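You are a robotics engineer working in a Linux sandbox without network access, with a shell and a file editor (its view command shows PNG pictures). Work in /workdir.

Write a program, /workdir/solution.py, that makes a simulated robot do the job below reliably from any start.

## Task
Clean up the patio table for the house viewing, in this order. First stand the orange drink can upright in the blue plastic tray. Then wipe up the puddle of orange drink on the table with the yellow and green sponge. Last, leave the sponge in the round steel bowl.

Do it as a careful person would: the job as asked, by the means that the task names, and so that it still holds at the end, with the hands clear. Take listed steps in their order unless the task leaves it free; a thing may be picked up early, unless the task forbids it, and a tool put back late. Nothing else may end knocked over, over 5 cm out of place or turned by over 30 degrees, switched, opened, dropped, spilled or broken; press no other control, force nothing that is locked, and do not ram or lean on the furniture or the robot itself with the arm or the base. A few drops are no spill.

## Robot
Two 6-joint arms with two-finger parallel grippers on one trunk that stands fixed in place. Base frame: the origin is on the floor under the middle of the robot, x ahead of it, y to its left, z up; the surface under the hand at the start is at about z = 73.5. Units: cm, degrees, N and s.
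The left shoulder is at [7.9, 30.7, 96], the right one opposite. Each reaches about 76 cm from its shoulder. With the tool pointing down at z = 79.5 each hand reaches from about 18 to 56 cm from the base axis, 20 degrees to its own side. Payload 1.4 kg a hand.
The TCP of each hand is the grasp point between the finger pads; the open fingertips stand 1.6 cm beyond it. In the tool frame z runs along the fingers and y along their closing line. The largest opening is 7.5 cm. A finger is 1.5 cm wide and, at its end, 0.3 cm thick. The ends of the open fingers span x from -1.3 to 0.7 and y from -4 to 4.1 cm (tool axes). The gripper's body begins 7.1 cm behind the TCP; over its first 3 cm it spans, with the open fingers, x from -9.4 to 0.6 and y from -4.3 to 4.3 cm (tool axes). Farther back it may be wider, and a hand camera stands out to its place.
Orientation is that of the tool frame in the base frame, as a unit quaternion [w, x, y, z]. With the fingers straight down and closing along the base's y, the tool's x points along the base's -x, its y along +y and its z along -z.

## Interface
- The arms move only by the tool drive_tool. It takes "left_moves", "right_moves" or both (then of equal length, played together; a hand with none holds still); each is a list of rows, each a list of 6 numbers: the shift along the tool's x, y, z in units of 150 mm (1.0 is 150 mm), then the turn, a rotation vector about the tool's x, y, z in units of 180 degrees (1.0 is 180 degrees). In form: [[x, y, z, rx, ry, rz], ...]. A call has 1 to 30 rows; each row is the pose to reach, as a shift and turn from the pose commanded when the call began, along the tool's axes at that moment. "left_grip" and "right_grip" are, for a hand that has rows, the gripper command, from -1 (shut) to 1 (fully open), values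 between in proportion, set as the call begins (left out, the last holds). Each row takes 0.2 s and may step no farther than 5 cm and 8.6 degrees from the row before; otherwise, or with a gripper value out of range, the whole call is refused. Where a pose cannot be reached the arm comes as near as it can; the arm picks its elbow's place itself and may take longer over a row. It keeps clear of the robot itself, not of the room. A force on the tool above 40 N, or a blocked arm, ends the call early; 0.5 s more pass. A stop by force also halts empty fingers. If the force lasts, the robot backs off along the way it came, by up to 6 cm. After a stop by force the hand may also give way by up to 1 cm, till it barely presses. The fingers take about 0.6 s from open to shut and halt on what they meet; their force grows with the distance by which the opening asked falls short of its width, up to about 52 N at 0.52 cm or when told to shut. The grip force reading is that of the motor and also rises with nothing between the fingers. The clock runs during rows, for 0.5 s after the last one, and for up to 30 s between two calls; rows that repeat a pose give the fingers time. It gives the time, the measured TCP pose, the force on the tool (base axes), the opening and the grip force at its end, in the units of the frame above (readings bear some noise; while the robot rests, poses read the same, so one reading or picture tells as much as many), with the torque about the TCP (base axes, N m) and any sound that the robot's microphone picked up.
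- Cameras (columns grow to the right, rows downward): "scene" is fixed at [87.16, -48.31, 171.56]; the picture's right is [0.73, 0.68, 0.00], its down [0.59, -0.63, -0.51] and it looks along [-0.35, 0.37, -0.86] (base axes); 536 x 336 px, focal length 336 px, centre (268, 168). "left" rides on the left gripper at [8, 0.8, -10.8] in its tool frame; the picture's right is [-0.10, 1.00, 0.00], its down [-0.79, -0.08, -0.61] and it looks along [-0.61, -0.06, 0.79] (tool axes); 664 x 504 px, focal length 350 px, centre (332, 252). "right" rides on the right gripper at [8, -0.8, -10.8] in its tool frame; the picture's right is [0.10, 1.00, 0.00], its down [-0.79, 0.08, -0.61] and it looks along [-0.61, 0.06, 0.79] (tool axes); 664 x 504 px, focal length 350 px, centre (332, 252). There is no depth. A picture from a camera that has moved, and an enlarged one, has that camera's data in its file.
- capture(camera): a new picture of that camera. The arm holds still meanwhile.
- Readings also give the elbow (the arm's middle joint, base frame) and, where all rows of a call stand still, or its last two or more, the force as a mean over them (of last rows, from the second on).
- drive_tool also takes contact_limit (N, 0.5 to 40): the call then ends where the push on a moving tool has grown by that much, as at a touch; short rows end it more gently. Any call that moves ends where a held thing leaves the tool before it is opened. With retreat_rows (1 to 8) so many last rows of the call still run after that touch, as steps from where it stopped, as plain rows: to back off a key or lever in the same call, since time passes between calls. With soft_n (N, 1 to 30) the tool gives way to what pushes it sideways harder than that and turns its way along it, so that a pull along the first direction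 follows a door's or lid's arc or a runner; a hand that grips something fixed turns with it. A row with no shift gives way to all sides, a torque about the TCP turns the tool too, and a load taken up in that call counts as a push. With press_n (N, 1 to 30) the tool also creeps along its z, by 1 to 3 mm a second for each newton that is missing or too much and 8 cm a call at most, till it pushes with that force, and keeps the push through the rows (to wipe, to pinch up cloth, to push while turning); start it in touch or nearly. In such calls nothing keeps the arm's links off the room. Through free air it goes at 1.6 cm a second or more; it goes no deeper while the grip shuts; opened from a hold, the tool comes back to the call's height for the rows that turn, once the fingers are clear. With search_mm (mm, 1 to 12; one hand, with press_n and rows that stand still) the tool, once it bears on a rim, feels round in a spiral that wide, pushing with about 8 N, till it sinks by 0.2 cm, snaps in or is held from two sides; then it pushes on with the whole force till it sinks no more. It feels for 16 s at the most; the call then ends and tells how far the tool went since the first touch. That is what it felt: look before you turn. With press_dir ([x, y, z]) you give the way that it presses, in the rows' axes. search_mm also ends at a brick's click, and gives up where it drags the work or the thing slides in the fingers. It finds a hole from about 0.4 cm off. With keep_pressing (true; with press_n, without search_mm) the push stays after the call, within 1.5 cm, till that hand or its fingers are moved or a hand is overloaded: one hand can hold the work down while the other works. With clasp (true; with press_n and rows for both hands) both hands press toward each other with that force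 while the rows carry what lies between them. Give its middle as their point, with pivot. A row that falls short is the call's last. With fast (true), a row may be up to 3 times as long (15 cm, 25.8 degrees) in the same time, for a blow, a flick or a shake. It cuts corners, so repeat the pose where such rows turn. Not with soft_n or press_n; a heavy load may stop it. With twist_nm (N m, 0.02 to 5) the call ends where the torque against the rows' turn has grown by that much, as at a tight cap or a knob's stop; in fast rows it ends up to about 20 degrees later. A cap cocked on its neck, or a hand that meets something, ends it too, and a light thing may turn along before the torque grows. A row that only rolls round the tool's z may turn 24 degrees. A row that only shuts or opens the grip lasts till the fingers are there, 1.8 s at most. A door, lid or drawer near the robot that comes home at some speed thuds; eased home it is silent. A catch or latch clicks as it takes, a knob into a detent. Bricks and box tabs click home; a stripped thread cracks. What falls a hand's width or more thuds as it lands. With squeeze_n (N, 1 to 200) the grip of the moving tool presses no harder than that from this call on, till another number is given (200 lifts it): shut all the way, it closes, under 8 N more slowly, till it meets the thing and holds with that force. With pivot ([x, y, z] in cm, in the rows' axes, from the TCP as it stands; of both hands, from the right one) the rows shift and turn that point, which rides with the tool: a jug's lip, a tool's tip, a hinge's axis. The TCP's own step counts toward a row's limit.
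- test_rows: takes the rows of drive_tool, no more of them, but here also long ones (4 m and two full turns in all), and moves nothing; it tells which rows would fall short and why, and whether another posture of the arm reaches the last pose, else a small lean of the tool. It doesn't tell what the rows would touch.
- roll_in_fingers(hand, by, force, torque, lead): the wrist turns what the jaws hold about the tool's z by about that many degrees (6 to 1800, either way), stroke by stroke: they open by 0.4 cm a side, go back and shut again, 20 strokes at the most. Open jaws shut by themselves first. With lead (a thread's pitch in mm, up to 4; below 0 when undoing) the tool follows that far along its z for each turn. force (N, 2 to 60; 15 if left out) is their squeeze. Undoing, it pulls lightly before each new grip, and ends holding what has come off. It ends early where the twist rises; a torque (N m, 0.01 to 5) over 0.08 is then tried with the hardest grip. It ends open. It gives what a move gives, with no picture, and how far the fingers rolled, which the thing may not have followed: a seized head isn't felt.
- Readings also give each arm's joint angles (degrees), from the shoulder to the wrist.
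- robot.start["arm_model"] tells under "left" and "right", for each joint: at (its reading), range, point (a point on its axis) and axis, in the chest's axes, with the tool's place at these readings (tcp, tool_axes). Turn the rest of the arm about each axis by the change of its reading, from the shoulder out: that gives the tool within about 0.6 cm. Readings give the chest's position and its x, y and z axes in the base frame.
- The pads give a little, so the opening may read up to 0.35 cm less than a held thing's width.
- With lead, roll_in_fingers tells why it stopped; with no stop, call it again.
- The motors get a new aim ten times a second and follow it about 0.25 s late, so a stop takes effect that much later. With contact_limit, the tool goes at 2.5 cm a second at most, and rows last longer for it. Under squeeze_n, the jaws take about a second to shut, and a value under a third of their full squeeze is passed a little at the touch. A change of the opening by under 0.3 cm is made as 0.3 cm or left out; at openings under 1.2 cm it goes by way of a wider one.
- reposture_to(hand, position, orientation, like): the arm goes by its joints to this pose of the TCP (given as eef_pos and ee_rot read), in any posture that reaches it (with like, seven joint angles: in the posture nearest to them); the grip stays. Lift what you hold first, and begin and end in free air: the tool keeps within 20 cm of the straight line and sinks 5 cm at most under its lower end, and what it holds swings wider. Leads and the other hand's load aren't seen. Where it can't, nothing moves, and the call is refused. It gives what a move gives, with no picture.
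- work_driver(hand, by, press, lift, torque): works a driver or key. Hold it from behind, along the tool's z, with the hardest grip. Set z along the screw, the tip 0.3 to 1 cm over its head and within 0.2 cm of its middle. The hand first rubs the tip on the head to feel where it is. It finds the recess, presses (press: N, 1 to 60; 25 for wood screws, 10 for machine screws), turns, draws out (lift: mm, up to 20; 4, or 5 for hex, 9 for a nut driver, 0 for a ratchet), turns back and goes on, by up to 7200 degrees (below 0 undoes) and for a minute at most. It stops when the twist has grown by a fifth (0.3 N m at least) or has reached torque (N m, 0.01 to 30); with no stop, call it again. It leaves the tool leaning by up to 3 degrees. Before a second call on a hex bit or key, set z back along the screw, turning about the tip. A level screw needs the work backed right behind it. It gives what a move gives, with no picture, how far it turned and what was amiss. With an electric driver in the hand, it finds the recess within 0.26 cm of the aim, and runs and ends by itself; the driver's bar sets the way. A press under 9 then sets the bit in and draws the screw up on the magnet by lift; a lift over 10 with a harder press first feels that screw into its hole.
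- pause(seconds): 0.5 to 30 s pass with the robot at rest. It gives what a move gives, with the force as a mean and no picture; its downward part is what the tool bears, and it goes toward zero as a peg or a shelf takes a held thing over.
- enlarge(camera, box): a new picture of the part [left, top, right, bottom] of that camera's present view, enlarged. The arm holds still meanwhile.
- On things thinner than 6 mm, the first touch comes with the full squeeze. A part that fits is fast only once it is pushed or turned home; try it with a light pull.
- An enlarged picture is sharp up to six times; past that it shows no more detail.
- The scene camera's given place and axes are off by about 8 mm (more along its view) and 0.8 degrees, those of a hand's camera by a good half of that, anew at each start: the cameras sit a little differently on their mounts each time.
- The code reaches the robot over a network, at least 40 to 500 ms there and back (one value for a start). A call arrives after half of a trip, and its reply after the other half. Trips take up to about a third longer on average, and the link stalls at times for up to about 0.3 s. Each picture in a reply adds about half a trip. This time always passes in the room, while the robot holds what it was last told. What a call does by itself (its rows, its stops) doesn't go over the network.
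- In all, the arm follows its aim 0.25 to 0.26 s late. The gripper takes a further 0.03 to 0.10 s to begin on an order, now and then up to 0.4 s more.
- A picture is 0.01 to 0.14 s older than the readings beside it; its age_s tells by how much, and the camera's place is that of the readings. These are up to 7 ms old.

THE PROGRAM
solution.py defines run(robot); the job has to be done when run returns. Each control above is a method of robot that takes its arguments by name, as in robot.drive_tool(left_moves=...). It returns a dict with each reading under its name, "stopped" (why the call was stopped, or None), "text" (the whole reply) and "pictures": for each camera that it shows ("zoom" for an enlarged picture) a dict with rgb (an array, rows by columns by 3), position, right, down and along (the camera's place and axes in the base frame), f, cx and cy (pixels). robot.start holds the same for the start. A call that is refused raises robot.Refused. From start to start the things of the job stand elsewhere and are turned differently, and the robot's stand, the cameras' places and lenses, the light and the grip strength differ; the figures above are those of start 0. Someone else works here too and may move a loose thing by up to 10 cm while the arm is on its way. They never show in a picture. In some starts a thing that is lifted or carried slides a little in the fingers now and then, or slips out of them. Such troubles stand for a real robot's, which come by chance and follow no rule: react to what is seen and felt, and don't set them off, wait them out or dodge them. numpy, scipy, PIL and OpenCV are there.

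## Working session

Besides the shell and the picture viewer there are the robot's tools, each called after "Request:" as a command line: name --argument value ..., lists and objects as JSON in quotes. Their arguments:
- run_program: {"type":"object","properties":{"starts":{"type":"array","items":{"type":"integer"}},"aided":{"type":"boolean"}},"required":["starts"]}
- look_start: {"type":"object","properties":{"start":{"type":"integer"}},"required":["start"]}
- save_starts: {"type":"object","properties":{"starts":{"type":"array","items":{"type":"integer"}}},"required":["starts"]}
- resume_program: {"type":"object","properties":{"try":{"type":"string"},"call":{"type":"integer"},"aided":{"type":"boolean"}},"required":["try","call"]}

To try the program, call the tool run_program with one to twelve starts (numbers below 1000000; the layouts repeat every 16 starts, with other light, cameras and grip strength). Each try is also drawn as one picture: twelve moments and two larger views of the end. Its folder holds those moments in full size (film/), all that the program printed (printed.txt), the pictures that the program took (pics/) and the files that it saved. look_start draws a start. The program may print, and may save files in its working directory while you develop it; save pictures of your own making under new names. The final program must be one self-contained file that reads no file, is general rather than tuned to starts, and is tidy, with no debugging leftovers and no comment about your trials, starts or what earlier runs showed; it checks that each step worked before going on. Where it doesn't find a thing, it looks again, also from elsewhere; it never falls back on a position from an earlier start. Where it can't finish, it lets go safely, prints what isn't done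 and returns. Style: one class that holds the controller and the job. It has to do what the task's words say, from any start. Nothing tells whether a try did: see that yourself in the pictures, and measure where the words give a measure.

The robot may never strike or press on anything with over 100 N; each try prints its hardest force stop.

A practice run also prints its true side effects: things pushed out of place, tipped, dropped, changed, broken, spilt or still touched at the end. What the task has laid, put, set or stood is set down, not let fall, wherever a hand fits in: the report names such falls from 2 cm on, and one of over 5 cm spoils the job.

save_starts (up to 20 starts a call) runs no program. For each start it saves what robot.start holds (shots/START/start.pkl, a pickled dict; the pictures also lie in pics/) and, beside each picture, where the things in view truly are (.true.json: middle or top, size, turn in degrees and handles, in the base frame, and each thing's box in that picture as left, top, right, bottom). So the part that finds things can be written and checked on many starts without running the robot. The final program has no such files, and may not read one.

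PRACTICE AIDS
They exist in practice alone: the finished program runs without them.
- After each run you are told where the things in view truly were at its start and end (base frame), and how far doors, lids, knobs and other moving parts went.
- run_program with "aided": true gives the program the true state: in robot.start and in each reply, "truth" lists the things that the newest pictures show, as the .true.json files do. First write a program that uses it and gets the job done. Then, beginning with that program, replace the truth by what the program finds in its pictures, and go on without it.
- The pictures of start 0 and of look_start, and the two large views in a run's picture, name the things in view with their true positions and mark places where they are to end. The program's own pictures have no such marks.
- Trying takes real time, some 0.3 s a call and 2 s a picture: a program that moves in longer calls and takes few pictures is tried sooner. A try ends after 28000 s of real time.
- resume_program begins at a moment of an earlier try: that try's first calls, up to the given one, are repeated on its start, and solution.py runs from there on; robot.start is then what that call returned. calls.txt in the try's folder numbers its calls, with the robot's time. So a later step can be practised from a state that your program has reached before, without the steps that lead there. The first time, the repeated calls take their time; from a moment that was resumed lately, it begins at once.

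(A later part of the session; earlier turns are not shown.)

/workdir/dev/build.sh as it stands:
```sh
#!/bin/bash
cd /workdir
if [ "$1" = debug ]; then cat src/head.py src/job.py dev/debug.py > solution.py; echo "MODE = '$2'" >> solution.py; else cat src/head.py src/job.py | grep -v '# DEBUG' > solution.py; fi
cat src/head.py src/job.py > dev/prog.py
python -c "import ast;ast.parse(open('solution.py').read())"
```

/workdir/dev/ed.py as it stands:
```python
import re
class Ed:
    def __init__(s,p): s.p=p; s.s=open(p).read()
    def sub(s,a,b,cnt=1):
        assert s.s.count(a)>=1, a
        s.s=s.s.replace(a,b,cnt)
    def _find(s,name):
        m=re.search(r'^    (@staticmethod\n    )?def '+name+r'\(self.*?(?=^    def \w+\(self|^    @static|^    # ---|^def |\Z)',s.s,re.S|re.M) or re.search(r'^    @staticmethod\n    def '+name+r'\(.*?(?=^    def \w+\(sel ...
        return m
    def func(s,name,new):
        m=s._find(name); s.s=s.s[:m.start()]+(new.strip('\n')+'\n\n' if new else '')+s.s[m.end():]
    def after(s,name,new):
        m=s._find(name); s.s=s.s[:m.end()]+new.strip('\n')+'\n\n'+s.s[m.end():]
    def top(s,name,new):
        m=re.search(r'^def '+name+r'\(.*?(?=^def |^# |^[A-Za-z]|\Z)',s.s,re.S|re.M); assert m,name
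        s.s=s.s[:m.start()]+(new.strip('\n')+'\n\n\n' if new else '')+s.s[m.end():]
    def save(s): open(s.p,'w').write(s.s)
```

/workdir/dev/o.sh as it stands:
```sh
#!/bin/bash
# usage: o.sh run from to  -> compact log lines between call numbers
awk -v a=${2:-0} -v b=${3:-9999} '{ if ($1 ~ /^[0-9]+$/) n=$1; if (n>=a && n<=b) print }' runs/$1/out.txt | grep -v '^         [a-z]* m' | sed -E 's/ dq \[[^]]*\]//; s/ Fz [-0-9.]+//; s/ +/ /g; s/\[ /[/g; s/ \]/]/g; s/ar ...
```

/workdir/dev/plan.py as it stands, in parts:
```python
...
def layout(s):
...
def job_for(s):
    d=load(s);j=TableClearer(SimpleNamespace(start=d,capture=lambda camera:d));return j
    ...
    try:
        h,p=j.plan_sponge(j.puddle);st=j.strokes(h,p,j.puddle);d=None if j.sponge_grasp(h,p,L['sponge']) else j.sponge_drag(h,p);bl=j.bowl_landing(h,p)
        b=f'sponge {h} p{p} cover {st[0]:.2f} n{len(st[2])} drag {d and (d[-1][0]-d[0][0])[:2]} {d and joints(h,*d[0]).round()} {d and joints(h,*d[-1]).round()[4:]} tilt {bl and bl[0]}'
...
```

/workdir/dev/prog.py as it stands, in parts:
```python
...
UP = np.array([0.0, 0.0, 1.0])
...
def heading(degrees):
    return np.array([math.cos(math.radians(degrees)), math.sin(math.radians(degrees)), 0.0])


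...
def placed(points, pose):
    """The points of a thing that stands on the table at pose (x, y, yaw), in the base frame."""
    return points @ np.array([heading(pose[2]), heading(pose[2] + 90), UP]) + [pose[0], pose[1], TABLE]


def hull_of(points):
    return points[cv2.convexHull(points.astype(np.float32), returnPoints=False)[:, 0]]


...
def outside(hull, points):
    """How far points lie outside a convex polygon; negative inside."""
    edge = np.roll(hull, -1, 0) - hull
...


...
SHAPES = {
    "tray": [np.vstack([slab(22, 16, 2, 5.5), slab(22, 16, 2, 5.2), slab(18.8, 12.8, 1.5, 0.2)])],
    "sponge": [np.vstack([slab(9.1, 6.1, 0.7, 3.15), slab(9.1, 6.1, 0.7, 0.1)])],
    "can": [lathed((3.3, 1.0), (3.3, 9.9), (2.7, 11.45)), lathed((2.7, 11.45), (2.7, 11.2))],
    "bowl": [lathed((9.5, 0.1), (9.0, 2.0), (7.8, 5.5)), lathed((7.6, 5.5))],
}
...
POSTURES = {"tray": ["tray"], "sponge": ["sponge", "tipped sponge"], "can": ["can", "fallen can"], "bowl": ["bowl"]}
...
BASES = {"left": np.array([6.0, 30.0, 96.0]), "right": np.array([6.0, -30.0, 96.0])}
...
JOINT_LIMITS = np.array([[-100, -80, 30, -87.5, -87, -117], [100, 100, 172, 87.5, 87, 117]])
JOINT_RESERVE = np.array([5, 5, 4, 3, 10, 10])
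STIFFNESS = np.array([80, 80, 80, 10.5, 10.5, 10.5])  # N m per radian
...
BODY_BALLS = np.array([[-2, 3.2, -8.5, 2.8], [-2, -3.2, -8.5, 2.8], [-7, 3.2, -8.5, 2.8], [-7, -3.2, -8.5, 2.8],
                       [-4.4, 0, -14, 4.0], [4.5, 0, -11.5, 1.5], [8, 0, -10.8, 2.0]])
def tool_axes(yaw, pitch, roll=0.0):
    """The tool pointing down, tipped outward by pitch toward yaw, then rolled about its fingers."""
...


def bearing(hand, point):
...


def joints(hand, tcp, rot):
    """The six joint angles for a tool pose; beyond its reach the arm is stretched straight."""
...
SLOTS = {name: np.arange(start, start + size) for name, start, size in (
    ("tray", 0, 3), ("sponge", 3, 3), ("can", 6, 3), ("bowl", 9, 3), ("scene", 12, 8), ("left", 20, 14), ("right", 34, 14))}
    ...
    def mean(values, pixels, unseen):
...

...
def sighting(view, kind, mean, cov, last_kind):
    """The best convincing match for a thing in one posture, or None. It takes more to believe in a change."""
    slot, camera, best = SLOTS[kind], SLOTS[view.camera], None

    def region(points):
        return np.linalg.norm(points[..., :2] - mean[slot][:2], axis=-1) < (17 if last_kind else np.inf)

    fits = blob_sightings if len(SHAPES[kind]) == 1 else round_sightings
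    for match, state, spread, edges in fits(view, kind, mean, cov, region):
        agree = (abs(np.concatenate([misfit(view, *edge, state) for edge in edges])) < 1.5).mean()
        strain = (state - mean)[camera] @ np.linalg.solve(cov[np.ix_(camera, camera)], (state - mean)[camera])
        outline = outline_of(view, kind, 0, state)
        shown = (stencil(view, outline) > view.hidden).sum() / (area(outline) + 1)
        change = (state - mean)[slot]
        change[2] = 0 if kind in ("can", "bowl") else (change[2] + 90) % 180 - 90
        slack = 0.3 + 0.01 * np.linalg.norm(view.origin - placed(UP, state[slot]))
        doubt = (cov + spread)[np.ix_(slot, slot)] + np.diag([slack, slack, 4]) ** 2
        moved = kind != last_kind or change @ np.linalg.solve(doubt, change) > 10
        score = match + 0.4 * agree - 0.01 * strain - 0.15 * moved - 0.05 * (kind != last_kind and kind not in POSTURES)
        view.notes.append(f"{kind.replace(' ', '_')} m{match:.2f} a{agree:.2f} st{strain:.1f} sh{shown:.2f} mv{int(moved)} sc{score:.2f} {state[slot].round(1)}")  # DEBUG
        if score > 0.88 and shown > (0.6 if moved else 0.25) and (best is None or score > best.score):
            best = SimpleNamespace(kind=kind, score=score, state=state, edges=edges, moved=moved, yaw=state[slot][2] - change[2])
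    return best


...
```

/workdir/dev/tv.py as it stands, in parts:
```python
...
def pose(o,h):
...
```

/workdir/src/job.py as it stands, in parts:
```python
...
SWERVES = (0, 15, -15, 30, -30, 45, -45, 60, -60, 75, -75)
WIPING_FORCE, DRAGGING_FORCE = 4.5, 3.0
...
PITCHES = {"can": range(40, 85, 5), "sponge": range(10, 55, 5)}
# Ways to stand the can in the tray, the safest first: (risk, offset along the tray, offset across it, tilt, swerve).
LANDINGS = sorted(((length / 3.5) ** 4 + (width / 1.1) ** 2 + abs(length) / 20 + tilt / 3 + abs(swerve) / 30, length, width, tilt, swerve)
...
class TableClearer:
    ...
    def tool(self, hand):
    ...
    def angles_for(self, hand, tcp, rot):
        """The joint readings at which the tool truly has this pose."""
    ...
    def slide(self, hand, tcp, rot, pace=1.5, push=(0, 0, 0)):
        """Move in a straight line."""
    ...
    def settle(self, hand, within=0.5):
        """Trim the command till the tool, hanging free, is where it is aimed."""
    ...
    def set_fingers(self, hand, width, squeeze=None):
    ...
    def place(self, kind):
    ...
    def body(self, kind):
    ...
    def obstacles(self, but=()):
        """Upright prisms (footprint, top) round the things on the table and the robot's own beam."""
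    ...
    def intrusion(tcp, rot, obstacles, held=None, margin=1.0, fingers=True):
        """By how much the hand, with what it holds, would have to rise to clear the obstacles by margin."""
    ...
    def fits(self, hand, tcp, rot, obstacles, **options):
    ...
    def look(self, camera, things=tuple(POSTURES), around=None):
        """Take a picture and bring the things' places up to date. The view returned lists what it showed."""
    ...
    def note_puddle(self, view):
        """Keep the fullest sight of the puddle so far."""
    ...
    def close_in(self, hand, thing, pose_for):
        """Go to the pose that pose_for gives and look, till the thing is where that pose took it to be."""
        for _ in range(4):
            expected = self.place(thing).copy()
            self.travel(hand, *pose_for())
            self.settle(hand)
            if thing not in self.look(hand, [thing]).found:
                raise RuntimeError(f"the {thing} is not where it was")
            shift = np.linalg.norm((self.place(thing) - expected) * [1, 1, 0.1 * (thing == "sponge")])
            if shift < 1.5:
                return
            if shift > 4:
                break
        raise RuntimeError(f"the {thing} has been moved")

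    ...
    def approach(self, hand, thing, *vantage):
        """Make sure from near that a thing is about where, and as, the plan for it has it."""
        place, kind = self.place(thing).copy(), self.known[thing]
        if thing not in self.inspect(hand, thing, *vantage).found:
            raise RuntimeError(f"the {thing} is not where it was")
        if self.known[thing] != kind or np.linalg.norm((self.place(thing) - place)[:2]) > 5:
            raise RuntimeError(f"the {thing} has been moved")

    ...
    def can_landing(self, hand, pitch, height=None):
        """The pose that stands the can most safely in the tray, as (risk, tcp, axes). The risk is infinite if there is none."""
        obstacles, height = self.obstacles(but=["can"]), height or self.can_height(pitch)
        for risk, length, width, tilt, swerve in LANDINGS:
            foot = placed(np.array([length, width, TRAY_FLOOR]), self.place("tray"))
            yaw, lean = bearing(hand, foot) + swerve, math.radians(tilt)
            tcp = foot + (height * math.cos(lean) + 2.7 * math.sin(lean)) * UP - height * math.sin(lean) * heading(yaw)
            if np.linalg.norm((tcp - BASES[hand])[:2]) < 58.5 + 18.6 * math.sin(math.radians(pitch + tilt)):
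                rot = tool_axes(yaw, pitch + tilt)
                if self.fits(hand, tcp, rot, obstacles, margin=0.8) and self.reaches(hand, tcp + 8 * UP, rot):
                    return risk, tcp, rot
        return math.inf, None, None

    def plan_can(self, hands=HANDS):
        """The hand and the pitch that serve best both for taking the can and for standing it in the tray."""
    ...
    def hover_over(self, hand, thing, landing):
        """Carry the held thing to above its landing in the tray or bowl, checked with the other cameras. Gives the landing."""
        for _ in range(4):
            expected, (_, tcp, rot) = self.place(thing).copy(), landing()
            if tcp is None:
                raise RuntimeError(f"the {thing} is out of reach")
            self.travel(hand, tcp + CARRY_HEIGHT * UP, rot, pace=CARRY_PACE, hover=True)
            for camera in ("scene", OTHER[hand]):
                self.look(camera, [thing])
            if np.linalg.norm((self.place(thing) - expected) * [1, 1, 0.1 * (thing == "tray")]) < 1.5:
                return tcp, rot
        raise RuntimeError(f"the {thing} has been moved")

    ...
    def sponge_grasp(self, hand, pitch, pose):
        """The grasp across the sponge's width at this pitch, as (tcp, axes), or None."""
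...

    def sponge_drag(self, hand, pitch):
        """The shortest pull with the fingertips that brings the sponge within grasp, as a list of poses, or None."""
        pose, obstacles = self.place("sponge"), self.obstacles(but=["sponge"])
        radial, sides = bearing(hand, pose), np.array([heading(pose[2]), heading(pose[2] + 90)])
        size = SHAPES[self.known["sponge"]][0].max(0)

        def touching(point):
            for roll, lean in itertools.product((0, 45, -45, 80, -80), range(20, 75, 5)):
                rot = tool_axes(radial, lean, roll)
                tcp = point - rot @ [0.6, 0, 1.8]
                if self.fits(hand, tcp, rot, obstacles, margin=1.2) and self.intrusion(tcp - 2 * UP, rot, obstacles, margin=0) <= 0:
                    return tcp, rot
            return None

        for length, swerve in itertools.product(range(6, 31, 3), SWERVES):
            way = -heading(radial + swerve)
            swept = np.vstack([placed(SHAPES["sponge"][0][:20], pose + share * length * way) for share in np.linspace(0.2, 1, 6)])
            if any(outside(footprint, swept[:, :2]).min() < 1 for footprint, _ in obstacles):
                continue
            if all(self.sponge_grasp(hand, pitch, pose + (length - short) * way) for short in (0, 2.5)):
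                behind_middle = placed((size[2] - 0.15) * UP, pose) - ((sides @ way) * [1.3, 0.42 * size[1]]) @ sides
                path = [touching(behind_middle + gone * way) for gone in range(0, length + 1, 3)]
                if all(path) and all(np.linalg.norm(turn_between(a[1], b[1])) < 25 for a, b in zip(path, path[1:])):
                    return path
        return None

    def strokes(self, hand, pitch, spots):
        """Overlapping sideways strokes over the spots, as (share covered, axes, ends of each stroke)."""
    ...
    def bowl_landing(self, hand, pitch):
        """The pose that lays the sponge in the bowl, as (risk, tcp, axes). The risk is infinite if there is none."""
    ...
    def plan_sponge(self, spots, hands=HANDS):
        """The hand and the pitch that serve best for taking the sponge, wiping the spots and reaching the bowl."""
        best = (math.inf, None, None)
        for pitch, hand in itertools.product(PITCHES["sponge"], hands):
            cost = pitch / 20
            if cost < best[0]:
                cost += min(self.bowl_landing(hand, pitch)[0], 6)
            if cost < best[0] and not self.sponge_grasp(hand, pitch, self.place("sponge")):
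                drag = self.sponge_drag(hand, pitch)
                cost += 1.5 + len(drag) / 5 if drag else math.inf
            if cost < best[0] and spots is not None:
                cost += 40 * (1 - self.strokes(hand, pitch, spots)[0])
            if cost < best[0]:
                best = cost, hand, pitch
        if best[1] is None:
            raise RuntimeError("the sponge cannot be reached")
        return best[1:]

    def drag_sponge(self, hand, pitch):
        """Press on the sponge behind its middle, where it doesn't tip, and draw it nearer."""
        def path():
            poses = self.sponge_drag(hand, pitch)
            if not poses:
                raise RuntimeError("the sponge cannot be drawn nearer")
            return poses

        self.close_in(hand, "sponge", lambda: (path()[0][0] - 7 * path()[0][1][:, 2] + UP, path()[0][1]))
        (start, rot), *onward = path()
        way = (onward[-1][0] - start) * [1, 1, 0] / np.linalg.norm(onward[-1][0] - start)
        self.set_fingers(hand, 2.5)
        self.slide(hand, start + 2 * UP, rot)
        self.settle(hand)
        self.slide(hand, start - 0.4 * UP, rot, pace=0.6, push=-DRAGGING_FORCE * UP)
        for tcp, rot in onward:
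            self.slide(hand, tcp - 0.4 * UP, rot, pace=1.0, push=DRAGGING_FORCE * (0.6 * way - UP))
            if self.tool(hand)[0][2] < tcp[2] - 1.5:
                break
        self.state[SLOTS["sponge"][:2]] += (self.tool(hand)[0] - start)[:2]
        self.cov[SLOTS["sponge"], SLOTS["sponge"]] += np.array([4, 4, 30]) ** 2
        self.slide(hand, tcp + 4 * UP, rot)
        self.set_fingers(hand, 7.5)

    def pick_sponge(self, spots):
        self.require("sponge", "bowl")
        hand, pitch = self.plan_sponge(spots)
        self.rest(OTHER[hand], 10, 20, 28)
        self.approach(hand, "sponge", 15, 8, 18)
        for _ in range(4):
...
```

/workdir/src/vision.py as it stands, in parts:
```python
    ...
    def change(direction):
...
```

```bash
cd /workdir; python - <<'E'
import sys; sys.path.insert(0,'dev')
from ed import Ed
e=Ed('src/head.py')
e.sub('JOINT_RESERVE = np.array([5, 5, 4, 3, 10, 10])','JOINT_RESERVE = np.array([5, 5, 10, 3, 10, 10])')
e.sub('''def hull_of(points):''','''def change_of(kind, earlier, later):
    """The shift and the turn between two poses of a thing. A turn that doesn't show doesn't count."""
    return np.r_[(later - earlier)[:2], 0 if kind in ("can", "bowl") else (later[2] - earlier[2] + 90) % 180 - 90]


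def hull_of(points):''')
e.sub('''        change = (state - mean)[slot]
        change[2] = 0 if kind in ("can", "bowl") else (change[2] + 90) % 180 - 90
''','''        change = change_of(kind, mean[slot], state[slot])
''')
e.save()
e=Ed('src/job.py')
e.after('body','''
    def shift_since(self, thing, earlier):
        """How far a thing's ends are from where they were at an earlier pose."""
        return np.linalg.norm(change_of(self.known[thing], earlier, self.place(thing)) * [1, 1, 0.1])
''')
e.sub('''np.linalg.norm((self.place(thing) - expected) * [1, 1, 0.1 * (thing == "sponge")])''','self.shift_since(thing, expected)')
e.sub('''np.linalg.norm((self.place(thing) - expected) * [1, 1, 0.1 * (thing == "tray")])''','self.shift_since(thing, expected)')
e.sub('''np.linalg.norm((self.place(thing) - place)[:2]) > 5''','self.shift_since(thing, place) > 5')
e.func('reaches','''
    def reaches(self, hand, tcp, rot, stretch=0):
        """Whether a pose leaves the joints some reserve. Stretch lets the elbow straighten by so many degrees more."""
        angles = self.angles_for(hand, tcp, rot) + [0, 0, stretch, 0, 0, 0]
        in_limits = (angles > JOINT_LIMITS[0] + JOINT_RESERVE).all() and (angles < JOINT_LIMITS[1] - JOINT_RESERVE).all()
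        return in_limits and np.linalg.norm((tcp + rot @ BODY_BALLS[-1, :3] - BASES[hand])[:2]) > 11.5
''')
e.sub('for risk, length, width, tilt, swerve in LANDINGS:','for risk, length, width, tilt, swerve, stretch in LANDINGS:')
e.sub('''58.5 + 18.6 * math.sin(math.radians(pitch + tilt))''','''44 + 33 * math.sin(math.radians(pitch + tilt))''')
e.sub('''                if self.fits(hand, tcp, rot, obstacles, margin=0.8) and self.reaches(hand, tcp + 8 * UP, rot):
                    return risk''','''                if all(self.reaches(hand, tcp + up * UP, rot, stretch) for up in (0, 8)) and self.intrusion(tcp, rot, obstacles, margin=0.8) <= 0:
                    return risk''')
i=e.s.index('# Ways to stand'); j=e.s.index('BEAM = ')
e.s=e.s[:i]+'''# Ways to stand the can in the tray, the safest first: (risk, offset along the tray, offset across it, tilt, swerve, stretch).
LANDINGS = sorted(((length / 3.5) ** 4 + abs(length) / 20 + (width / 1.1) ** 2 + tilt / 3 + abs(swerve) / 30 + stretch / 5,
                   length, width, tilt, swerve, stretch) for length, width, tilt, swerve, stretch in itertools.product(
    (0, 1.5, -1.5, 3, -3, 4.2, -4.2, 5, -5, 5.8, -5.8), np.arange(-5, 6) * 0.65, (0, 4, 8, 12), SWERVES[:5], (0, 6)))
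'''+e.s[j:]
e.save()
E
dev/build.sh debug; cd dev; export OMP_NUM_THREADS=1; python plan.py | cut -c1-150; python - <<'E'
from prog import *
for p in (40,50,60,70,80,92):
    for z in (82,):
        r=max(r for r in np.arange(50,80,.1) if joints('left',np.array([6+r,30,z]),tool_axes(0,p))[2]>32); print(p,round(r,1),round(44+33*math.sin(math.radians(p)),1))
E
```

```text
0 can right p70 sw0 land 1.0 0.5s | sponge right p20 cover 1.00 n3 drag None None None tilt 0.0 0.2s pud [ 56.4 -16.5] 95 shaker False
1 can left p60 sw-0 land 0.7 0.3s | sponge right p30 cover 1.00 n3 drag None None None tilt 0.0 0.6s pud [57.  -8.8] 95 shaker False
2 can left p40 sw-0 land 0.0 0.1s | sponge left p45 cover 1.00 n3 drag [-5.4  1.4] [-14.  74.  47.   4.   0.  -0.] [ 0. -0.] tilt 0.5 0.6s pud [60.9 1
3 can right p70 sw52 land 2.4 0.6s | sponge right p20 cover 1.00 n3 drag None None None tilt 0.0 0.2s pud [ 56.7 -17.6] 96 shaker False
4 can left p75 sw-0 land 1.5 0.5s | sponge right p35 cover 1.00 n3 drag None None None tilt 0.0 0.4s pud [ 51.9 -12.8] 95 shaker False
5 can left p40 sw-0 land 0.0 0.0s | the sponge cannot be reached 1.8s pud [60.5 11.7] 93 shaker False
6 can left p40 sw0 land 0.0 0.1s | sponge right p10 cover 1.00 n2 drag None None None tilt 0.0 0.1s pud [48.8 -7.3] 55 shaker False
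7 can left p40 sw0 land 0.0 0.0s | sponge left p10 cover 1.00 n3 drag [-19.9   1. ] [-3. 75. 47.  4.  0. -0.] [ 0. -0.] tilt 0.0 0.5s pud [52.4 27.2] 
8 can left p65 sw0 land 0.5 0.4s | sponge right p25 cover 1.00 n3 drag [-11.   -2.8] [-1. 67. 53. 20. -0.  0.] [ 1. -3.] tilt 0.0 0.5s pud [ 57.8 -14.
9 can left p50 sw0 land 0.0 0.1s | sponge right p35 cover 1.00 n3 drag None None None tilt 0.0 0.6s pud [51.6 -7.9] 100 shaker False
10 can right p65 sw0 land 0.7 0.3s | sponge right p25 cover 1.00 n3 drag [-13.9  -3.6] [-1. 67. 53. 21. -0.  0.] [ 1. -4.] tilt 0.0 0.7s pud [ 57.1 -1
11 can left p55 sw-0 land 0.5 0.2s | sponge right p10 cover 1.00 n3 drag None None None tilt 0.0 0.1s pud [ 51.3 -13.2] 101 shaker False
12 can left p60 sw0 land 0.1 0.2s | sponge right p10 cover 1.00 n3 drag None None None tilt 0.0 0.1s pud [ 49.5 -11.4] 72 shaker False
13 can right p65 sw-0 land 2.0 0.4s | sponge right p25 cover 1.00 n3 drag None None None tilt 0.0 0.3s pud [ 56.8 -12.2] 64 shaker False
14 can right p80 sw0 land 3.9 0.7s | the sponge cannot be reached 1.1s pud [ 60.7 -20.5] 85 shaker False
15 can left p40 sw-0 land 0.0 0.0s | sponge left p10 cover 1.00 n3 drag [-19.3   5. ] [-15.  75.  47.   4.  -0.   0.] [-0.  0.] tilt 0.0 0.9s pud [51.
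40 64.5 65.2
50 68.3 69.3
60 71.5 72.6
70 74.0 75.0
80 75.5 76.5
92 76.0 77.0
```

```bash
cd /workdir/dev; cat > /tmp/d2.py <<'E'
import sys; sys.path.insert(0,'/workdir/dev')
from plan import *
for s,hand in ((5,'left'),(14,'right')):
    j=job_for(s);L=layout(s)
    for k in POSTURES: j.state[SLOTS[k]]=L[k];j.known[k]=k
    j.state[6:8]=L['tray'][:2]
    pose=j.place('sponge');ob=j.obstacles(but=['sponge']);radial=bearing(hand,pose)
    for d in (1.3,0,-3,-6,-9,-12):
        pt=placed(3*UP,pose)+d*heading(radial);out=[]
        for roll in (0,45,-45,80,-80):
            row=''
            for lean in range(20,85,5):
                rot=tool_axes(radial,lean,roll);tcp=pt-rot@[.6,0,1.8]
                row+='r' if not j.reaches(hand,tcp,rot,6) else 's' if not j.reaches(hand,tcp,rot) else 'i' if j.intrusion(tcp,rot,ob,margin=1.2)>0 else 't' if j.intrusion(tcp-2*UP,rot,ob,margin=0)>0 else '.'
            out.append(row)
        print(s,d,*out)
E
python /tmp/d2.py
```

```text
5 1.3 rrrrrrs.iiiii rrrrrriiiiiii rrrrrriiiiiii rrrrriiiiiiii rrrrr..tiiiii
5 0 rrrrrr..iiiii rrrrriiiiiiii rrrrr....tiii rrrrtiiiiiiii rrrr...tiiiii
5 -3 rrrriiiiiiiii rrrriiiiiiiii rrrr.....tiii rrr.tiiiiiiii rrr.......iii
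5 -6 rrr.....iiiii rr.......tiii rr.......tiii r.....iiiiiii r.........iii
5 -9 rs......iiiii r........tiii r........tiii ..........iii ..........iii
5 -12 ........iiiii .........tiii .........tiii ..........iii ..........iii
14 1.3 rrrrrrrriiiii rrrrrrrs.tiii rrrrrrrs.tiii rrrrrrs...iii rrrrrrs...iii
14 0 rrrrrrr.iiiii rrrrrrs..tiii rrrrrrs..tiii rrrrrs....iii rrrrrs....iii
14 -3 rrrrrs..iiiii rrrrr....tiii rrrrr....tiii rrrr......iii rrrr......iii
14 -6 rrrr....iiiii rrrs.....tiii rrrs.....tiii rrs.......iii rrs.......iii
14 -9 rrr.iiiiiiiii rr......iiiii rr.......tiii r.........iii r........tiii
14 -12 r..tiiiiiiiii r....iiiiiiii r....tiiiiiii .......iiiiii ......iiiiiii
```

```bash
cd /workdir; python - <<'E'
import sys; sys.path.insert(0,'dev')
from ed import Ed
e=Ed('src/job.py')
e.func('sponge_drag','''
    def sponge_drag(self, hand, pitch):
        """The shortest pull with the fingertips that brings the sponge within grasp, as (first tcp, last tcp, axes), or None.

        They press on it behind its middle, where it doesn't tip.
        """
        pose, obstacles, size = self.place("sponge"), self.obstacles(but=["sponge"]), SHAPES[self.known["sponge"]][0].max(0)
        radial, sides = bearing(hand, pose), np.array([heading(pose[2]), heading(pose[2] + 90)])
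        for length, swerve in itertools.product(range(6, 31, 3), SWERVES):
            way = -heading(radial + swerve)
            shifts = np.linspace(0, length, 1 + length // 3)[:, None] * way
            swept = np.vstack([self.body("sponge")[:20] + shift for shift in shifts[1:]])
            if any(outside(footprint, swept[:, :2]).min() < 1 for footprint, _ in obstacles):
                continue
            if not all(self.sponge_grasp(hand, pitch, pose + (length - short) * way) for short in (0, 2.5)):
                continue
            touch = placed((size[2] - 0.15) * UP, pose) - ((sides @ way) * [0.6, 0.42 * size[1]]) @ sides
            for roll, lean in itertools.product((0, 80, -80), range(20, 75, 5)):
                rot = tool_axes(radial, lean, roll)
                path = touch - rot @ [0.6, 0, 1.8] + shifts
                if all(self.reaches(hand, tcp + 2 * UP, rot) and self.fits(hand, tcp - UP, rot, obstacles, margin=0.6) for tcp in path):
                    return path[0], path[-1], rot
        return None
''')
e.sub('cost += 1.5 + len(drag) / 5 if drag else math.inf','cost += 1.7 + np.linalg.norm(drag[1] - drag[0]) / 15 + abs(drag[2][2, 1]) if drag else math.inf')
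e.func('drag_sponge','''
    def drag_sponge(self, hand, pitch):
        """Press on the sponge and draw it nearer."""
        def drag():
            found = self.sponge_drag(hand, pitch)
            if not found:
                raise RuntimeError("the sponge cannot be drawn nearer")
            return found

        def above():
            start, _, rot = drag()
            return start - 7 * rot[:, 2] + UP, rot

        self.close_in(hand, "sponge", above)
        start, end, rot = drag()
        self.set_fingers(hand, 2.5 if abs(rot[2, 1]) < 0.1 else 0.3)
        self.slide(hand, start + 2 * UP, rot)
        self.settle(hand)
        self.slide(hand, start - 0.4 * UP, rot, pace=0.6, push=-DRAGGING_FORCE * UP)
        length = np.linalg.norm(end - start)
        for tcp in np.linspace(start, end, 2 + int(length / 6))[1:]:
            self.slide(hand, tcp - 0.4 * UP, rot, pace=1.0, push=DRAGGING_FORCE * (0.6 * (end - start) / length - UP))
            if self.tool(hand)[0][2] < tcp[2] - 1.5:
                break
        self.state[SLOTS["sponge"][:2]] += (self.tool(hand)[0] - start)[:2]
        self.cov[SLOTS["sponge"], SLOTS["sponge"]] += np.array([4, 4, 30]) ** 2
        self.slide(hand, tcp + 4 * UP, rot)
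        self.set_fingers(hand, 7.5)
''')
e.save()
E
cat > dev/mc.py <<'E'
# planner Monte Carlo: mc.py N move
from plan import *
from multiprocessing import Pool
N,MOVE=int(sys.argv[1]),float(sys.argv[2])
def setup(s):
    for q in (s+16,s):
        j=job_for(q);v=j.look('scene');L=layout(s)
        for k in POSTURES: j.state[SLOTS[k]]=L[k];j.known[k]=k
        j.doubted=set();j.note_puddle(v)
        if j.puddle is not None: break
    j.ground=hull_of(np.vstack([j.puddle,*map(j.body,j.known)])[:,:2]);return j,L
def free(j,k):
    return all(outside(f,j.body(k)[:,:2]).min()>0.5 for f,_ in j.obstacles(but=[k])) and j.body(k)[:,0].min()>26
def one(s):
    j,L=setup(s);rng=np.random.default_rng(s);out=[];P=j.puddle.copy()
    for i in range(N):
        common=rng.normal(0,1,2) if i else np.zeros(2);j.puddle=P+np.r_[common,0]
        for k in POSTURES: j.state[SLOTS[k]]=L[k]+np.r_[common+rng.normal(0,.4,2)*(i>0),rng.normal(0,1.5)*(i>0)]
        def move(k):
            base=j.place(k).copy()
            for _ in range(50):
                j.state[SLOTS[k]]=base+heading(rng.uniform(0,360))*rng.uniform(.4,1)*MOVE+[0,0,rng.uniform(-20,20)*(MOVE>0)]
                if free(j,k): return
            j.state[SLOTS[k]]=base
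        move('can');t=time.time()
        try:
            h,p=j.plan_can();l=j.can_landing(h,p);a=f'{h[0]}{p}:{l[0]:.0f}'
        except RuntimeError as e: a='CAN!'+str(j.place('can').round())
        j.state[6:8]=j.state[0:2];move('sponge')
        try:
            h,p=j.plan_sponge(j.puddle);st=j.strokes(h,p,j.puddle);d=None if j.sponge_grasp(h,p,j.place('sponge')) else j.sponge_drag(h,p);bl=j.bowl_landing(h,p)
            b=f'{h[0]}{p}'+(f'c{st[0]:.2f}' if st[0]<.97 else '')+(f'd{np.linalg.norm(d[1]-d[0]):.0f}'+'R'*int(abs(d[2][2,1])>.1) if d else '')+('B!' if bl[1] is None else '')
        except RuntimeError as e: b='SPONGE!'+str(j.place('sponge').round())
        out.append((a,b,time.time()-t))
    return out
if __name__=='__main__':
    with Pool(2) as p: R=p.map(one,range(16),1)
    for s,o in enumerate(R): print(s,*[a for a,b,t in o],'|',*[b for a,b,t in o],f'{max(t for a,b,t in o):.0f}s')
E
dev/build.sh debug; cd dev; export OMP_NUM_THREADS=1; python mc.py 8 0
```

```text
0 r70:1 r70:1 r70:1 r70:1 r65:1 r75:1 r70:2 r70:1 | r20 r20 r20 r15 r20 r20 r25 r25 1s
1 l60:1 l60:0 l60:1 l60:0 l65:0 l60:0 l60:0 l60:1 | r30 r25 r25c0.96 r25 r25 r25 r25 r25 1s
2 l40:0 l40:0 l40:0 l40:0 l40:0 l40:0 l40:0 l40:0 | l45d6 l45d6 l45d6 l45d6 l45d6 l45d6 l40d9 l35d12 1s
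3 r70:2 r80:3 r75:2 r70:2 r70:2 r75:3 r65:4 r70:2 | r20 r20 r15 r20 r20 r20 r20 r20 1s
4 l75:2 l75:2 l70:1 l75:2 l70:1 l70:2 l65:1 l70:1 | r35 r35 r30 r35 r30 r40 r30 r30 1s
5 l40:0 l40:0 l40:0 l40:0 l40:0 l40:0 l40:0 l40:0 | l45d6 l45d6 l45d6R l45d6 l45d6R l45d6 l45d6R l45d9 1s
6 l40:0 l40:0 l40:0 l40:0 l40:0 l40:0 l40:0 l45:0 | r10 r10 r10 r10 r10 r10 r10 r10 0s
7 l40:0 l40:0 l40:0 l40:0 l40:0 l40:0 l40:0 l40:0 | l10d21 l10d18 l10d21 l10d21 l10d21 l10d21 l10d21 l10d21 0s
8 l65:0 l60:1 l60:0 l65:1 l70:0 l65:0 l65:1 l65:1 | r25d12R r25d9R r20d9 r30d9R r25d9R r25d9R r35d12R r30d9R 1s
9 l50:0 l45:0 l50:0 l50:0 l50:0 l45:0 l50:0 l50:0 | r35 r35 r35 r35 r35 r35 r30 r30 0s
10 r65:1 r65:0 r70:0 r65:0 r70:0 r70:0 r70:1 r70:0 | r25d15R r25d15R r25d15R r25d15R r25d15R r25d15R r25d15R r25d15R 1s
11 l55:0 l55:0 l60:0 l50:0 l55:0 l55:0 l55:0 l55:1 | r10 r10 r10 r10 r10 r10 r10 r15 0s
12 l60:0 l60:0 l60:0 l60:0 l55:0 l55:0 l60:0 l60:0 | r10 r10 r10 r15 r10 r10 r10 r10 0s
13 r65:2 r75:1 r70:2 r70:2 r65:2 r70:1 r70:1 r70:1 | r25 r15 r25 r25 r25 r25 r25 r25 1s
14 r80:4 r80:1 r80:3 r80:1 r80:8 r80:4 r80:4 r80:4 | r30d15R r45d6 r45d6 r25d15R r35d12R r30d15R r30d15R r35d12R 1s
15 l40:0 l40:0 l40:0 l40:0 l40:0 l40:0 l40:0 l40:0 | l10d21 l10d21 l10d21 l10d21 l10c0.97d21 l10d21 l10d21 l10d24 1s
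```

```bash
cd /workdir; dev/build.sh debug sponge; cd dev; export OMP_NUM_THREADS=1; python mc.py 10 10 | sed -E 's/\[ */[/g; s/\. +/,/g'
```

```text
0 r70:1 l45:inf r70:1 r60:2 l50:inf r60:2 r60:4 r70:1 l40:inf l45:inf | r20 r20 r20 r15 r20 r20 r25 r25 r20 r15 1s
1 l60:1 l60:0 l60:1 l60:0 l65:0 l60:0 l60:0 l65:1 l60:1 l65:1 | r25 r45 r35 r25 r45 r25 r25 r35d9R r25 r30d12 1s
2 l40:0 l40:0 l40:0 l40:0 l40:0 l40:0 l40:0 l40:0 l40:0 l40:0 | l45 l45 SPONGE![78,11,159.] l45d12R l45d15R SPONGE![81,16,155.] l40d12 l35d12 SPONGE![79,9,162.] l30 1s
3 r70:2 r80:3 r75:2 r70:2 r70:2 r75:3 r75:3 r70:2 r70:2 r80:3 | r20 r20 r15 r20 r20 r20 r20 r20 r15 r25 1s
4 l65:3 l65:2 l70:1 l75:2 l70:1 l70:2 l65:1 l70:1 l75:1 l75:3 | r20 r25d12 r20 r30 r20 r25d12 r30d9 r15 r30d9 r25d12 1s
5 l40:0 l40:0 l40:0 l40:0 l40:0 l40:0 l40:0 l40:0 l40:0 l40:0 | SPONGE![71,-3,157.] l35 SPONGE![75,-3,147.] SPONGE![79,-1,165.] l45d6 SPONGE![75,-3,159.] l40d6 SPONGE![73,2,156.] SPONGE![72,-1,155.] l45 1s
6 l40:0 l40:0 l40:0 l40:0 l40:0 l45:0 l40:0 l40:0 l40:0 l45:0 | r15 r10 r15 r15 r10 r20 r10 r10 r20 r10 0s
7 l40:0 l40:0 l40:0 l40:0 l40:0 l40:0 l40:0 l40:0 l40:0 l40:0 | l30 l45 l10d24R SPONGE![84,22,142.] SPONGE![80,29,119.] l10d24R SPONGE![82,25,141.] l10d18 l10d27R l10d18 1s
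8 l65:0 l60:1 l60:0 l65:1 l70:0 l65:0 l60:2 l65:1 l60:1 l60:0 | r40 r40 r20d6 r30d12R r25d9 r25d15R r35d12R r30d9R r25d6 r40d6 1s
9 l50:0 l45:0 l50:0 l50:0 l50:0 l45:0 l50:0 l50:0 l45:0 l50:0 | r40 r35d9 r40 r15 r30d12 r40 r20d12R r40 r35d6 r45 1s
10 r65:1 r65:0 r70:0 r65:0 r70:0 r70:0 r70:1 r70:0 r70:0 r65:0 | r25d18R r25d15R r25d15R r25d9 r25d12 r25d21R r25d15R r25d9 r25d9 r20d18R 1s
11 l55:0 l55:0 l55:0 l60:0 l55:1 l50:0 l60:0 l55:1 l55:0 l50:0 | r15 r10 r10 r20 r25 r15 r10 r15 r15 r20 0s
12 l60:0 l60:0 l55:1 l60:0 l60:0 l60:0 l60:0 l60:0 l65:0 l65:0 | r10 r35 r15 r10d6 r10d6 r10d6 r10 r10 r10d6 r30 1s
13 r65:2 r75:1 r70:2 r70:2 r75:2 r70:1 l75:0 r75:2 r75:4 r80:3 | r25 r35 r25 r25 r25 r25 r25 r40 r30 r25 1s
14 r80:4 r80:1 r80:3 r80:1 r80:8 r80:4 r80:4 r80:4 r75:2 r80:2 | r30d9R r40 r25d18R r45d6 r40d15R SPONGE![83,-33,34.] r35 r30d12R SPONGE![83,-39,4.] SPONGE![82,-39,14.] 1s
15 l40:0 l40:0 l40:0 l40:0 l40:0 l40:0 l40:0 l40:0 l40:0 l40:0 | l10d21 l10d18 l10d24R l10d18 l10c0.97d21 l10d18R l10d21R SPONGE![76,10,56.] l10d24R l10d12 1s
```

Request:
run_program --starts '[56,58,62]' --aided true

```text
start 56: the program ran to its end; ended at 80 s after 34 calls; force stops 0; side effects: sponge is still touched; sponge was laid on the spill, not wiped over it; picture: runs/018_start56/film.png
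truly, at the start (base frame, cm): drink can middle [49.5, 12.1, 79.3], turned -89.0 degrees; blue plastic tray middle [75.7, 8.2, 76.2], turned 143.0 degrees; sponge middle [68.0, -31.7, 75.1]; dog bowl middle [41.4, -26.8, 76.2], turned 177.0 degrees; drink can ring pull middle [50.1, 12.1, 84.9], turned to -0.0 degrees (shut 0.0, open 100.0)
truly, at the end (base frame, cm): drink can middle [49.5, 12.1, 79.3], turned -89.0 degrees; blue plastic tray middle [75.7, 8.2, 76.2], turned 143.0 degrees; sponge middle [56.9, -34.2, 77.3]; dog bowl middle [41.4, -26.8, 76.2], turned 177.0 degrees; drink can ring pull middle [50.1, 12.1, 84.9], turned to -0.0 degrees (shut 0.0, open 100.0)
truly, parts that move: drink can ring pull turns from 0 (shut) to 100 (open) degrees: -0 at the start, -0 to -0 on the way, -0 at the end

start 58: the program ran to its end; ended at 66 s after 33 calls; force stops 0; side effects: sponge is still touched; sponge was laid on the spill, not wiped over it; picture: runs/018_start58/film.png
truly, at the start (base frame, cm): drink can middle [49.9, 5.7, 79.3], turned 151.0 degrees; blue plastic tray middle [75.7, -7.3, 76.2], turned 144.0 degrees; sponge middle [68.1, -31.1, 75.1]; dog bowl middle [38.2, -31.2, 76.2], turned 77.0 degrees; drink can ring pull middle [49.6, 5.2, 84.9], turned to -0.0 degrees (shut 0.0, open 100.0)
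truly, at the end (base frame, cm): drink can middle [49.9, 5.7, 79.3], turned 151.0 degrees; blue plastic tray middle [75.7, -7.3, 76.2], turned 144.0 degrees; sponge middle [57.9, -30.2, 76.8]; dog bowl middle [38.2, -31.2, 76.2], turned 77.0 degrees; drink can ring pull middle [49.6, 5.2, 84.9], turned to -0.0 degrees (shut 0.0, open 100.0); salt shaker middle [95.0, -15.0, 77.9], turned 180.0 degrees
truly, parts that move: drink can ring pull turns from 0 (shut) to 100 (open) degrees: -0 at the start, -0 to -0 on the way, -0 at the end
<lambda>: the fingers missed the sponge

start 62: the program ran to its end; ended at 67 s after 33 calls; force stops 0; side effects: sponge is still touched; sponge was laid on the spill, not wiped over it; picture: runs/018_start62/film.png
truly, at the start (base frame, cm): drink can middle [60.7, 3.3, 79.3], turned 85.0 degrees; blue plastic tray middle [82.4, -16.2, 76.2], turned 97.0 degrees; sponge middle [75.6, -38.6, 75.1]; dog bowl middle [41.7, -33.8, 76.2], turned 90.0 degrees
truly, at the end (base frame, cm): drink can middle [60.7, 3.3, 79.3], turned 85.0 degrees; blue plastic tray middle [82.4, -16.2, 76.2], turned 97.0 degrees; sponge middle [64.4, -36.9, 76.9]; dog bowl middle [41.7, -33.8, 76.2], turned 90.0 degrees; drink can ring pull middle [60.1, 3.3, 84.9], turned to -0.0 degrees (shut 0.0, open 100.0); salt shaker middle [100.0, -20.0, 77.9], turned 180.0 degrees
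truly, parts that move: drink can ring pull turns from 0 (shut) to 100 (open) degrees: -0 at the start, -0 to -0 on the way, -0 at the end
```

```bash
cd /workdir; for r in 56 58 62; do echo == $r; dev/o.sh 018_start$r 12 | grep -v WET | sed -E 's/ cam \[.*//; s/(bowl|can|tray):\[[^]]*\](e\[[^]]*\])? ?//g; s/pick_sponge\///' | grep -v '^ *$' | tail -n 21 | cut -c1-140; done
```

```text
== 56
 15 t36 r drag_sponge/close_in/settle at [64.7 -32. 85.1] err [0.1 -0.1 -0.1] g 7.51 0.1 held [3.3 0.3 -10.] 0.0
 16 LOOK right 0.6s sponge:[68. -31.2 238.9]e[0. 0.5]
 17 t39 r drag_sponge/set_fingers at [64.6 -32.3 84.8] err [0.3 -0.2 0.3] g 0.29 0.0 held [3.4 0.6 -9.7] 0.0
 18 t42 r drag_sponge/slide at [68. -32. 80.3] err [-0.2 -0.1 0.2] g 0.29 0.0 held [0. 0.3 -5.2] 0.0
 19 t44 r drag_sponge/slide at [67.5 -32. 77.2] err [-0.7 -0.1 -0.5] g 0.29 0.1 held [0.7 0.3 -2.1] 0.0
 20 t47 r drag_sponge/slide at [62. -33.4 77.3] err [-0.4 -0. -0.4] g 0.26 0.0 held [1.4 0.6 -2.1] 0.0
 21 t50 r drag_sponge/slide at [56.1 -34.8 77.3] err [-0.4 -0. -0.4] g 0.26 0.0 held [1.5 0.6 -2.1] 0.0
 22 t52 r drag_sponge/slide at [56.6 -34.8 82.] err [0.1 -0. -0.1] g 0.29 0.1 held [0.7 0.6 -6.9] 0.0
 23 t54 r drag_sponge/set_fingers at [56.6 -34.9 82.] err [0.1 -0.1 -0.1] g 7.45 0.1 held [0.7 0.7 -6.9] 0.0
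 24 t58 r inspect/travel at [48. -33.5 91.6] err [0. -0. 0.1] g 7.45 0.0
 25 LOOK right 1.0s sponge:[57.5 -33.6 57.9]e[0.2 0.6] 
 PLAN plan_sponge ('right', 25) 0.1s
 26 t64 r close_in/travel at [55.4 -36.9 84.3] err [-0.1 -0. 0.1] g 7.45 0.1
 27 LOOK right 0.7s sponge:[57.6 -33.7 57.9]e[0.3 0.5]
 28 t67 r slide at [56.2 -35.4 79.8] err [-0.4 -0.1 -0.3] g 7.45 0.0
 29 t69 r settle at [56.6 -35.2 79.7] err [-0. 0.1 -0.4] g 7.45 0.0
 30 t71 r slide at [58.2 -33.8 76.5] err [0.6 -0.1 0.4] g 7.45 0.0
 31 t73 r settle at [57.7 -33.6 75.7] err [0.1 0. -0.3] g 7.45 0.1
 32 t76 r take/set_fingers at [57.8 -33.7 75.8] err [0.2 -0. -0.2] g 5.13 4.5
 33 t77 r take at [57.8 -33.7 75.9] err [0.2 -0. -0.2] g 5.13 5.0
 34 t79 r take/slide at [57.3 -33.5 78.2] err [-0.3 0.1 -0.3] g 4.81 5.2 held [-0.5 -0.7 -1.] 0.0
== 58
 15 t30 r drag_sponge/set_fingers at [63.4 -31. 84.8] err [-0.3 0. -0.6] g 0.28 0.1 held [4.7 -0.1 -9.7] 0.0
 16 t32 r drag_sponge/slide at [66.6 -31. 79.9] err [-0.1 0. -0.3] g 0.28 0.0 held [1.5 -0.1 -4.8] 0.0
 17 t34 r drag_sponge/slide at [66.3 -30.9 76.8] err [-0.4 0.1 -1.] g 0.26 0.1 held [1.9 -0.2 -1.7] 0.0
 18 t36 r drag_sponge/slide at [62.6 -31. 77.3] err [-0.1 -0. -0.5] g 0.26 0.0 held [3.2 0.1 -2.2] 0.0
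 19 t38 r drag_sponge/slide at [58.3 -30.9 77.4] err [-0.4 0.1 -0.4] g 0.26 0.0 held [3.5 -0. -2.2] 0.0
 20 t40 r drag_sponge/slide at [54.2 -30.8 77.5] err [-0.5 0.1 -0.4] g 0.26 0.0 held [3.6 0. -2.3] 0.0
 21 t42 r drag_sponge/slide at [54.7 -30.8 82.2] err [0. 0.1 0.] g 0.28 0.1 held [3.1 -0.1 -7.1] 0.0
 22 t43 r drag_sponge/set_fingers at [54.7 -30.9 82.3] err [0. 0. 0.1] g 7.47 0.0 held [3.1 -0. -7.2] 0.0
 23 t47 r inspect/travel at [45.9 -30.3 91.6] err [0.3 -0. 0.1] g 7.47 0.1
 24 LOOK right 0.8s sponge:[55.9 -30.3 99.7]e[-1.9 0.6] 
 PLAN plan_sponge ('right', 15) 0.1s
 25 t53 r close_in/travel at [55.5 -27.9 85.1] err [-0. 0. 0.2] g 7.47 0.1
 26 LOOK right 0.4s sponge:[55.9 -30.2 99.7]e[-1.9 0.7]
 27 t55 r slide at [55.4 -29.1 79.7] err [-0.3 -0.1 -0.9] g 7.47 0.1
 28 t56 r settle at [55.3 -29.1 80.] err [-0.4 -0. -0.6] g 7.47 0.1
 29 t57 r settle at [55.6 -29.2 80.3] err [-0.1 -0.1 -0.2] g 7.47 0.0
 30 t60 r slide at [56.2 -30.2 77.1] err [0.2 0. 1.] g 7.47 0.1
 31 t60 r settle at [55.7 -30.2 75.9] err [-0.2 -0. -0.3] g 7.47 0.0
 32 t64 r take/set_fingers at [55.7 -30.3 75.] err [-0.2 -0.1 -1.2] g 2.75 6.3
 33 t66 r take at [55.7 -30.3 75.] err [-0.2 -0.1 -1.2] g 2.75 5.9
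<lambda>: the fingers missed the sponge
== 62
 14 LOOK right 0.6s sponge:[74.4 -39.1 15.1]e[-1.2 -0.5]
 15 t31 r drag_sponge/set_fingers at [68.4 -38.8 82.6] err [-0.2 0.1 -0.2] g 0.23 0.1 held [7.2 0.2 -7.5] 0.0
 16 t33 r drag_sponge/slide at [73.6 -39.8 79.6] err [-0.1 0.1 -0.3] g 0.23 0.0 held [2. 1.2 -4.5] 0.0
 17 t35 r drag_sponge/slide at [73.5 -39.8 77.1] err [-0.3 0. -0.4] g 0.21 0.0 held [2.3 1.1 -2.] 0.0
 18 t38 r drag_sponge/slide at [67.7 -39.1 77.2] err [-0.1 0. -0.3] g 0.19 0.1 held [3.4 1.3 -2.] 0.0
 19 t41 r drag_sponge/slide at [61.7 -38. 77.3] err [-0.2 0.3 -0.2] g 0.19 0.1 held [3.4 1.2 -2.1] 0.0
 20 t43 r drag_sponge/slide at [61.4 -38. 81.2] err [-0.4 0.3 -0.7] g 0.23 0.0 held [3.4 1.3 -6.1] 0.0
 21 t44 r drag_sponge/set_fingers at [61.4 -38. 81.2] err [-0.4 0.3 -0.6] g 7.49 0.0 held [3.4 1.3 -6.1] 0.0
 22 t49 r inspect/travel at [54.4 -36.2 91.3] err [0. 0.1 -0.2] g 7.49 0.1
 23 LOOK right 0.8s sponge:[63.7 -37. 13.]e[-1.1 -0.3] 
 PLAN plan_sponge ('right', 30) 0.2s
 24 t52 r close_in/travel at [59. -37.9 82.9] err [-0.3 0.1 -0.9] g 7.49 0.0
 25 t53 r close_in/settle at [59.1 -37.9 83.] err [-0.3 0. -0.8] g 7.49 0.0
 26 t54 r close_in/settle at [59.3 -38. 83.4] err [-0.1 -0. -0.4] g 7.49 0.0
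 27 LOOK right 0.7s sponge:[63.7 -37. 13.1]e[-1.1 -0.3]
 28 t57 r slide at [61.9 -37.5 80.8] err [0.3 -0. 0.9] g 7.49 0.2
 29 t58 r settle at [61.8 -37.5 79.7] err [0.3 -0. -0.2] g 7.49 0.1
 30 t61 r slide at [63.7 -36.9 76.1] err [0. 0. 0.1] g 7.49 0.0
 31 t64 r take/set_fingers at [63.8 -36.9 76.1] err [0.1 0. 0.1] g 4.86 4.9
 32 t65 r take at [63.8 -36.9 76.1] err [0.1 0. 0.1] g 4.86 4.7
 33 t67 r take/slide at [63.4 -36.9 78.1] err [-0.2 0.1 -0.4] g 4.85 4.3 held [1. -0. -1.2] 0.0
```

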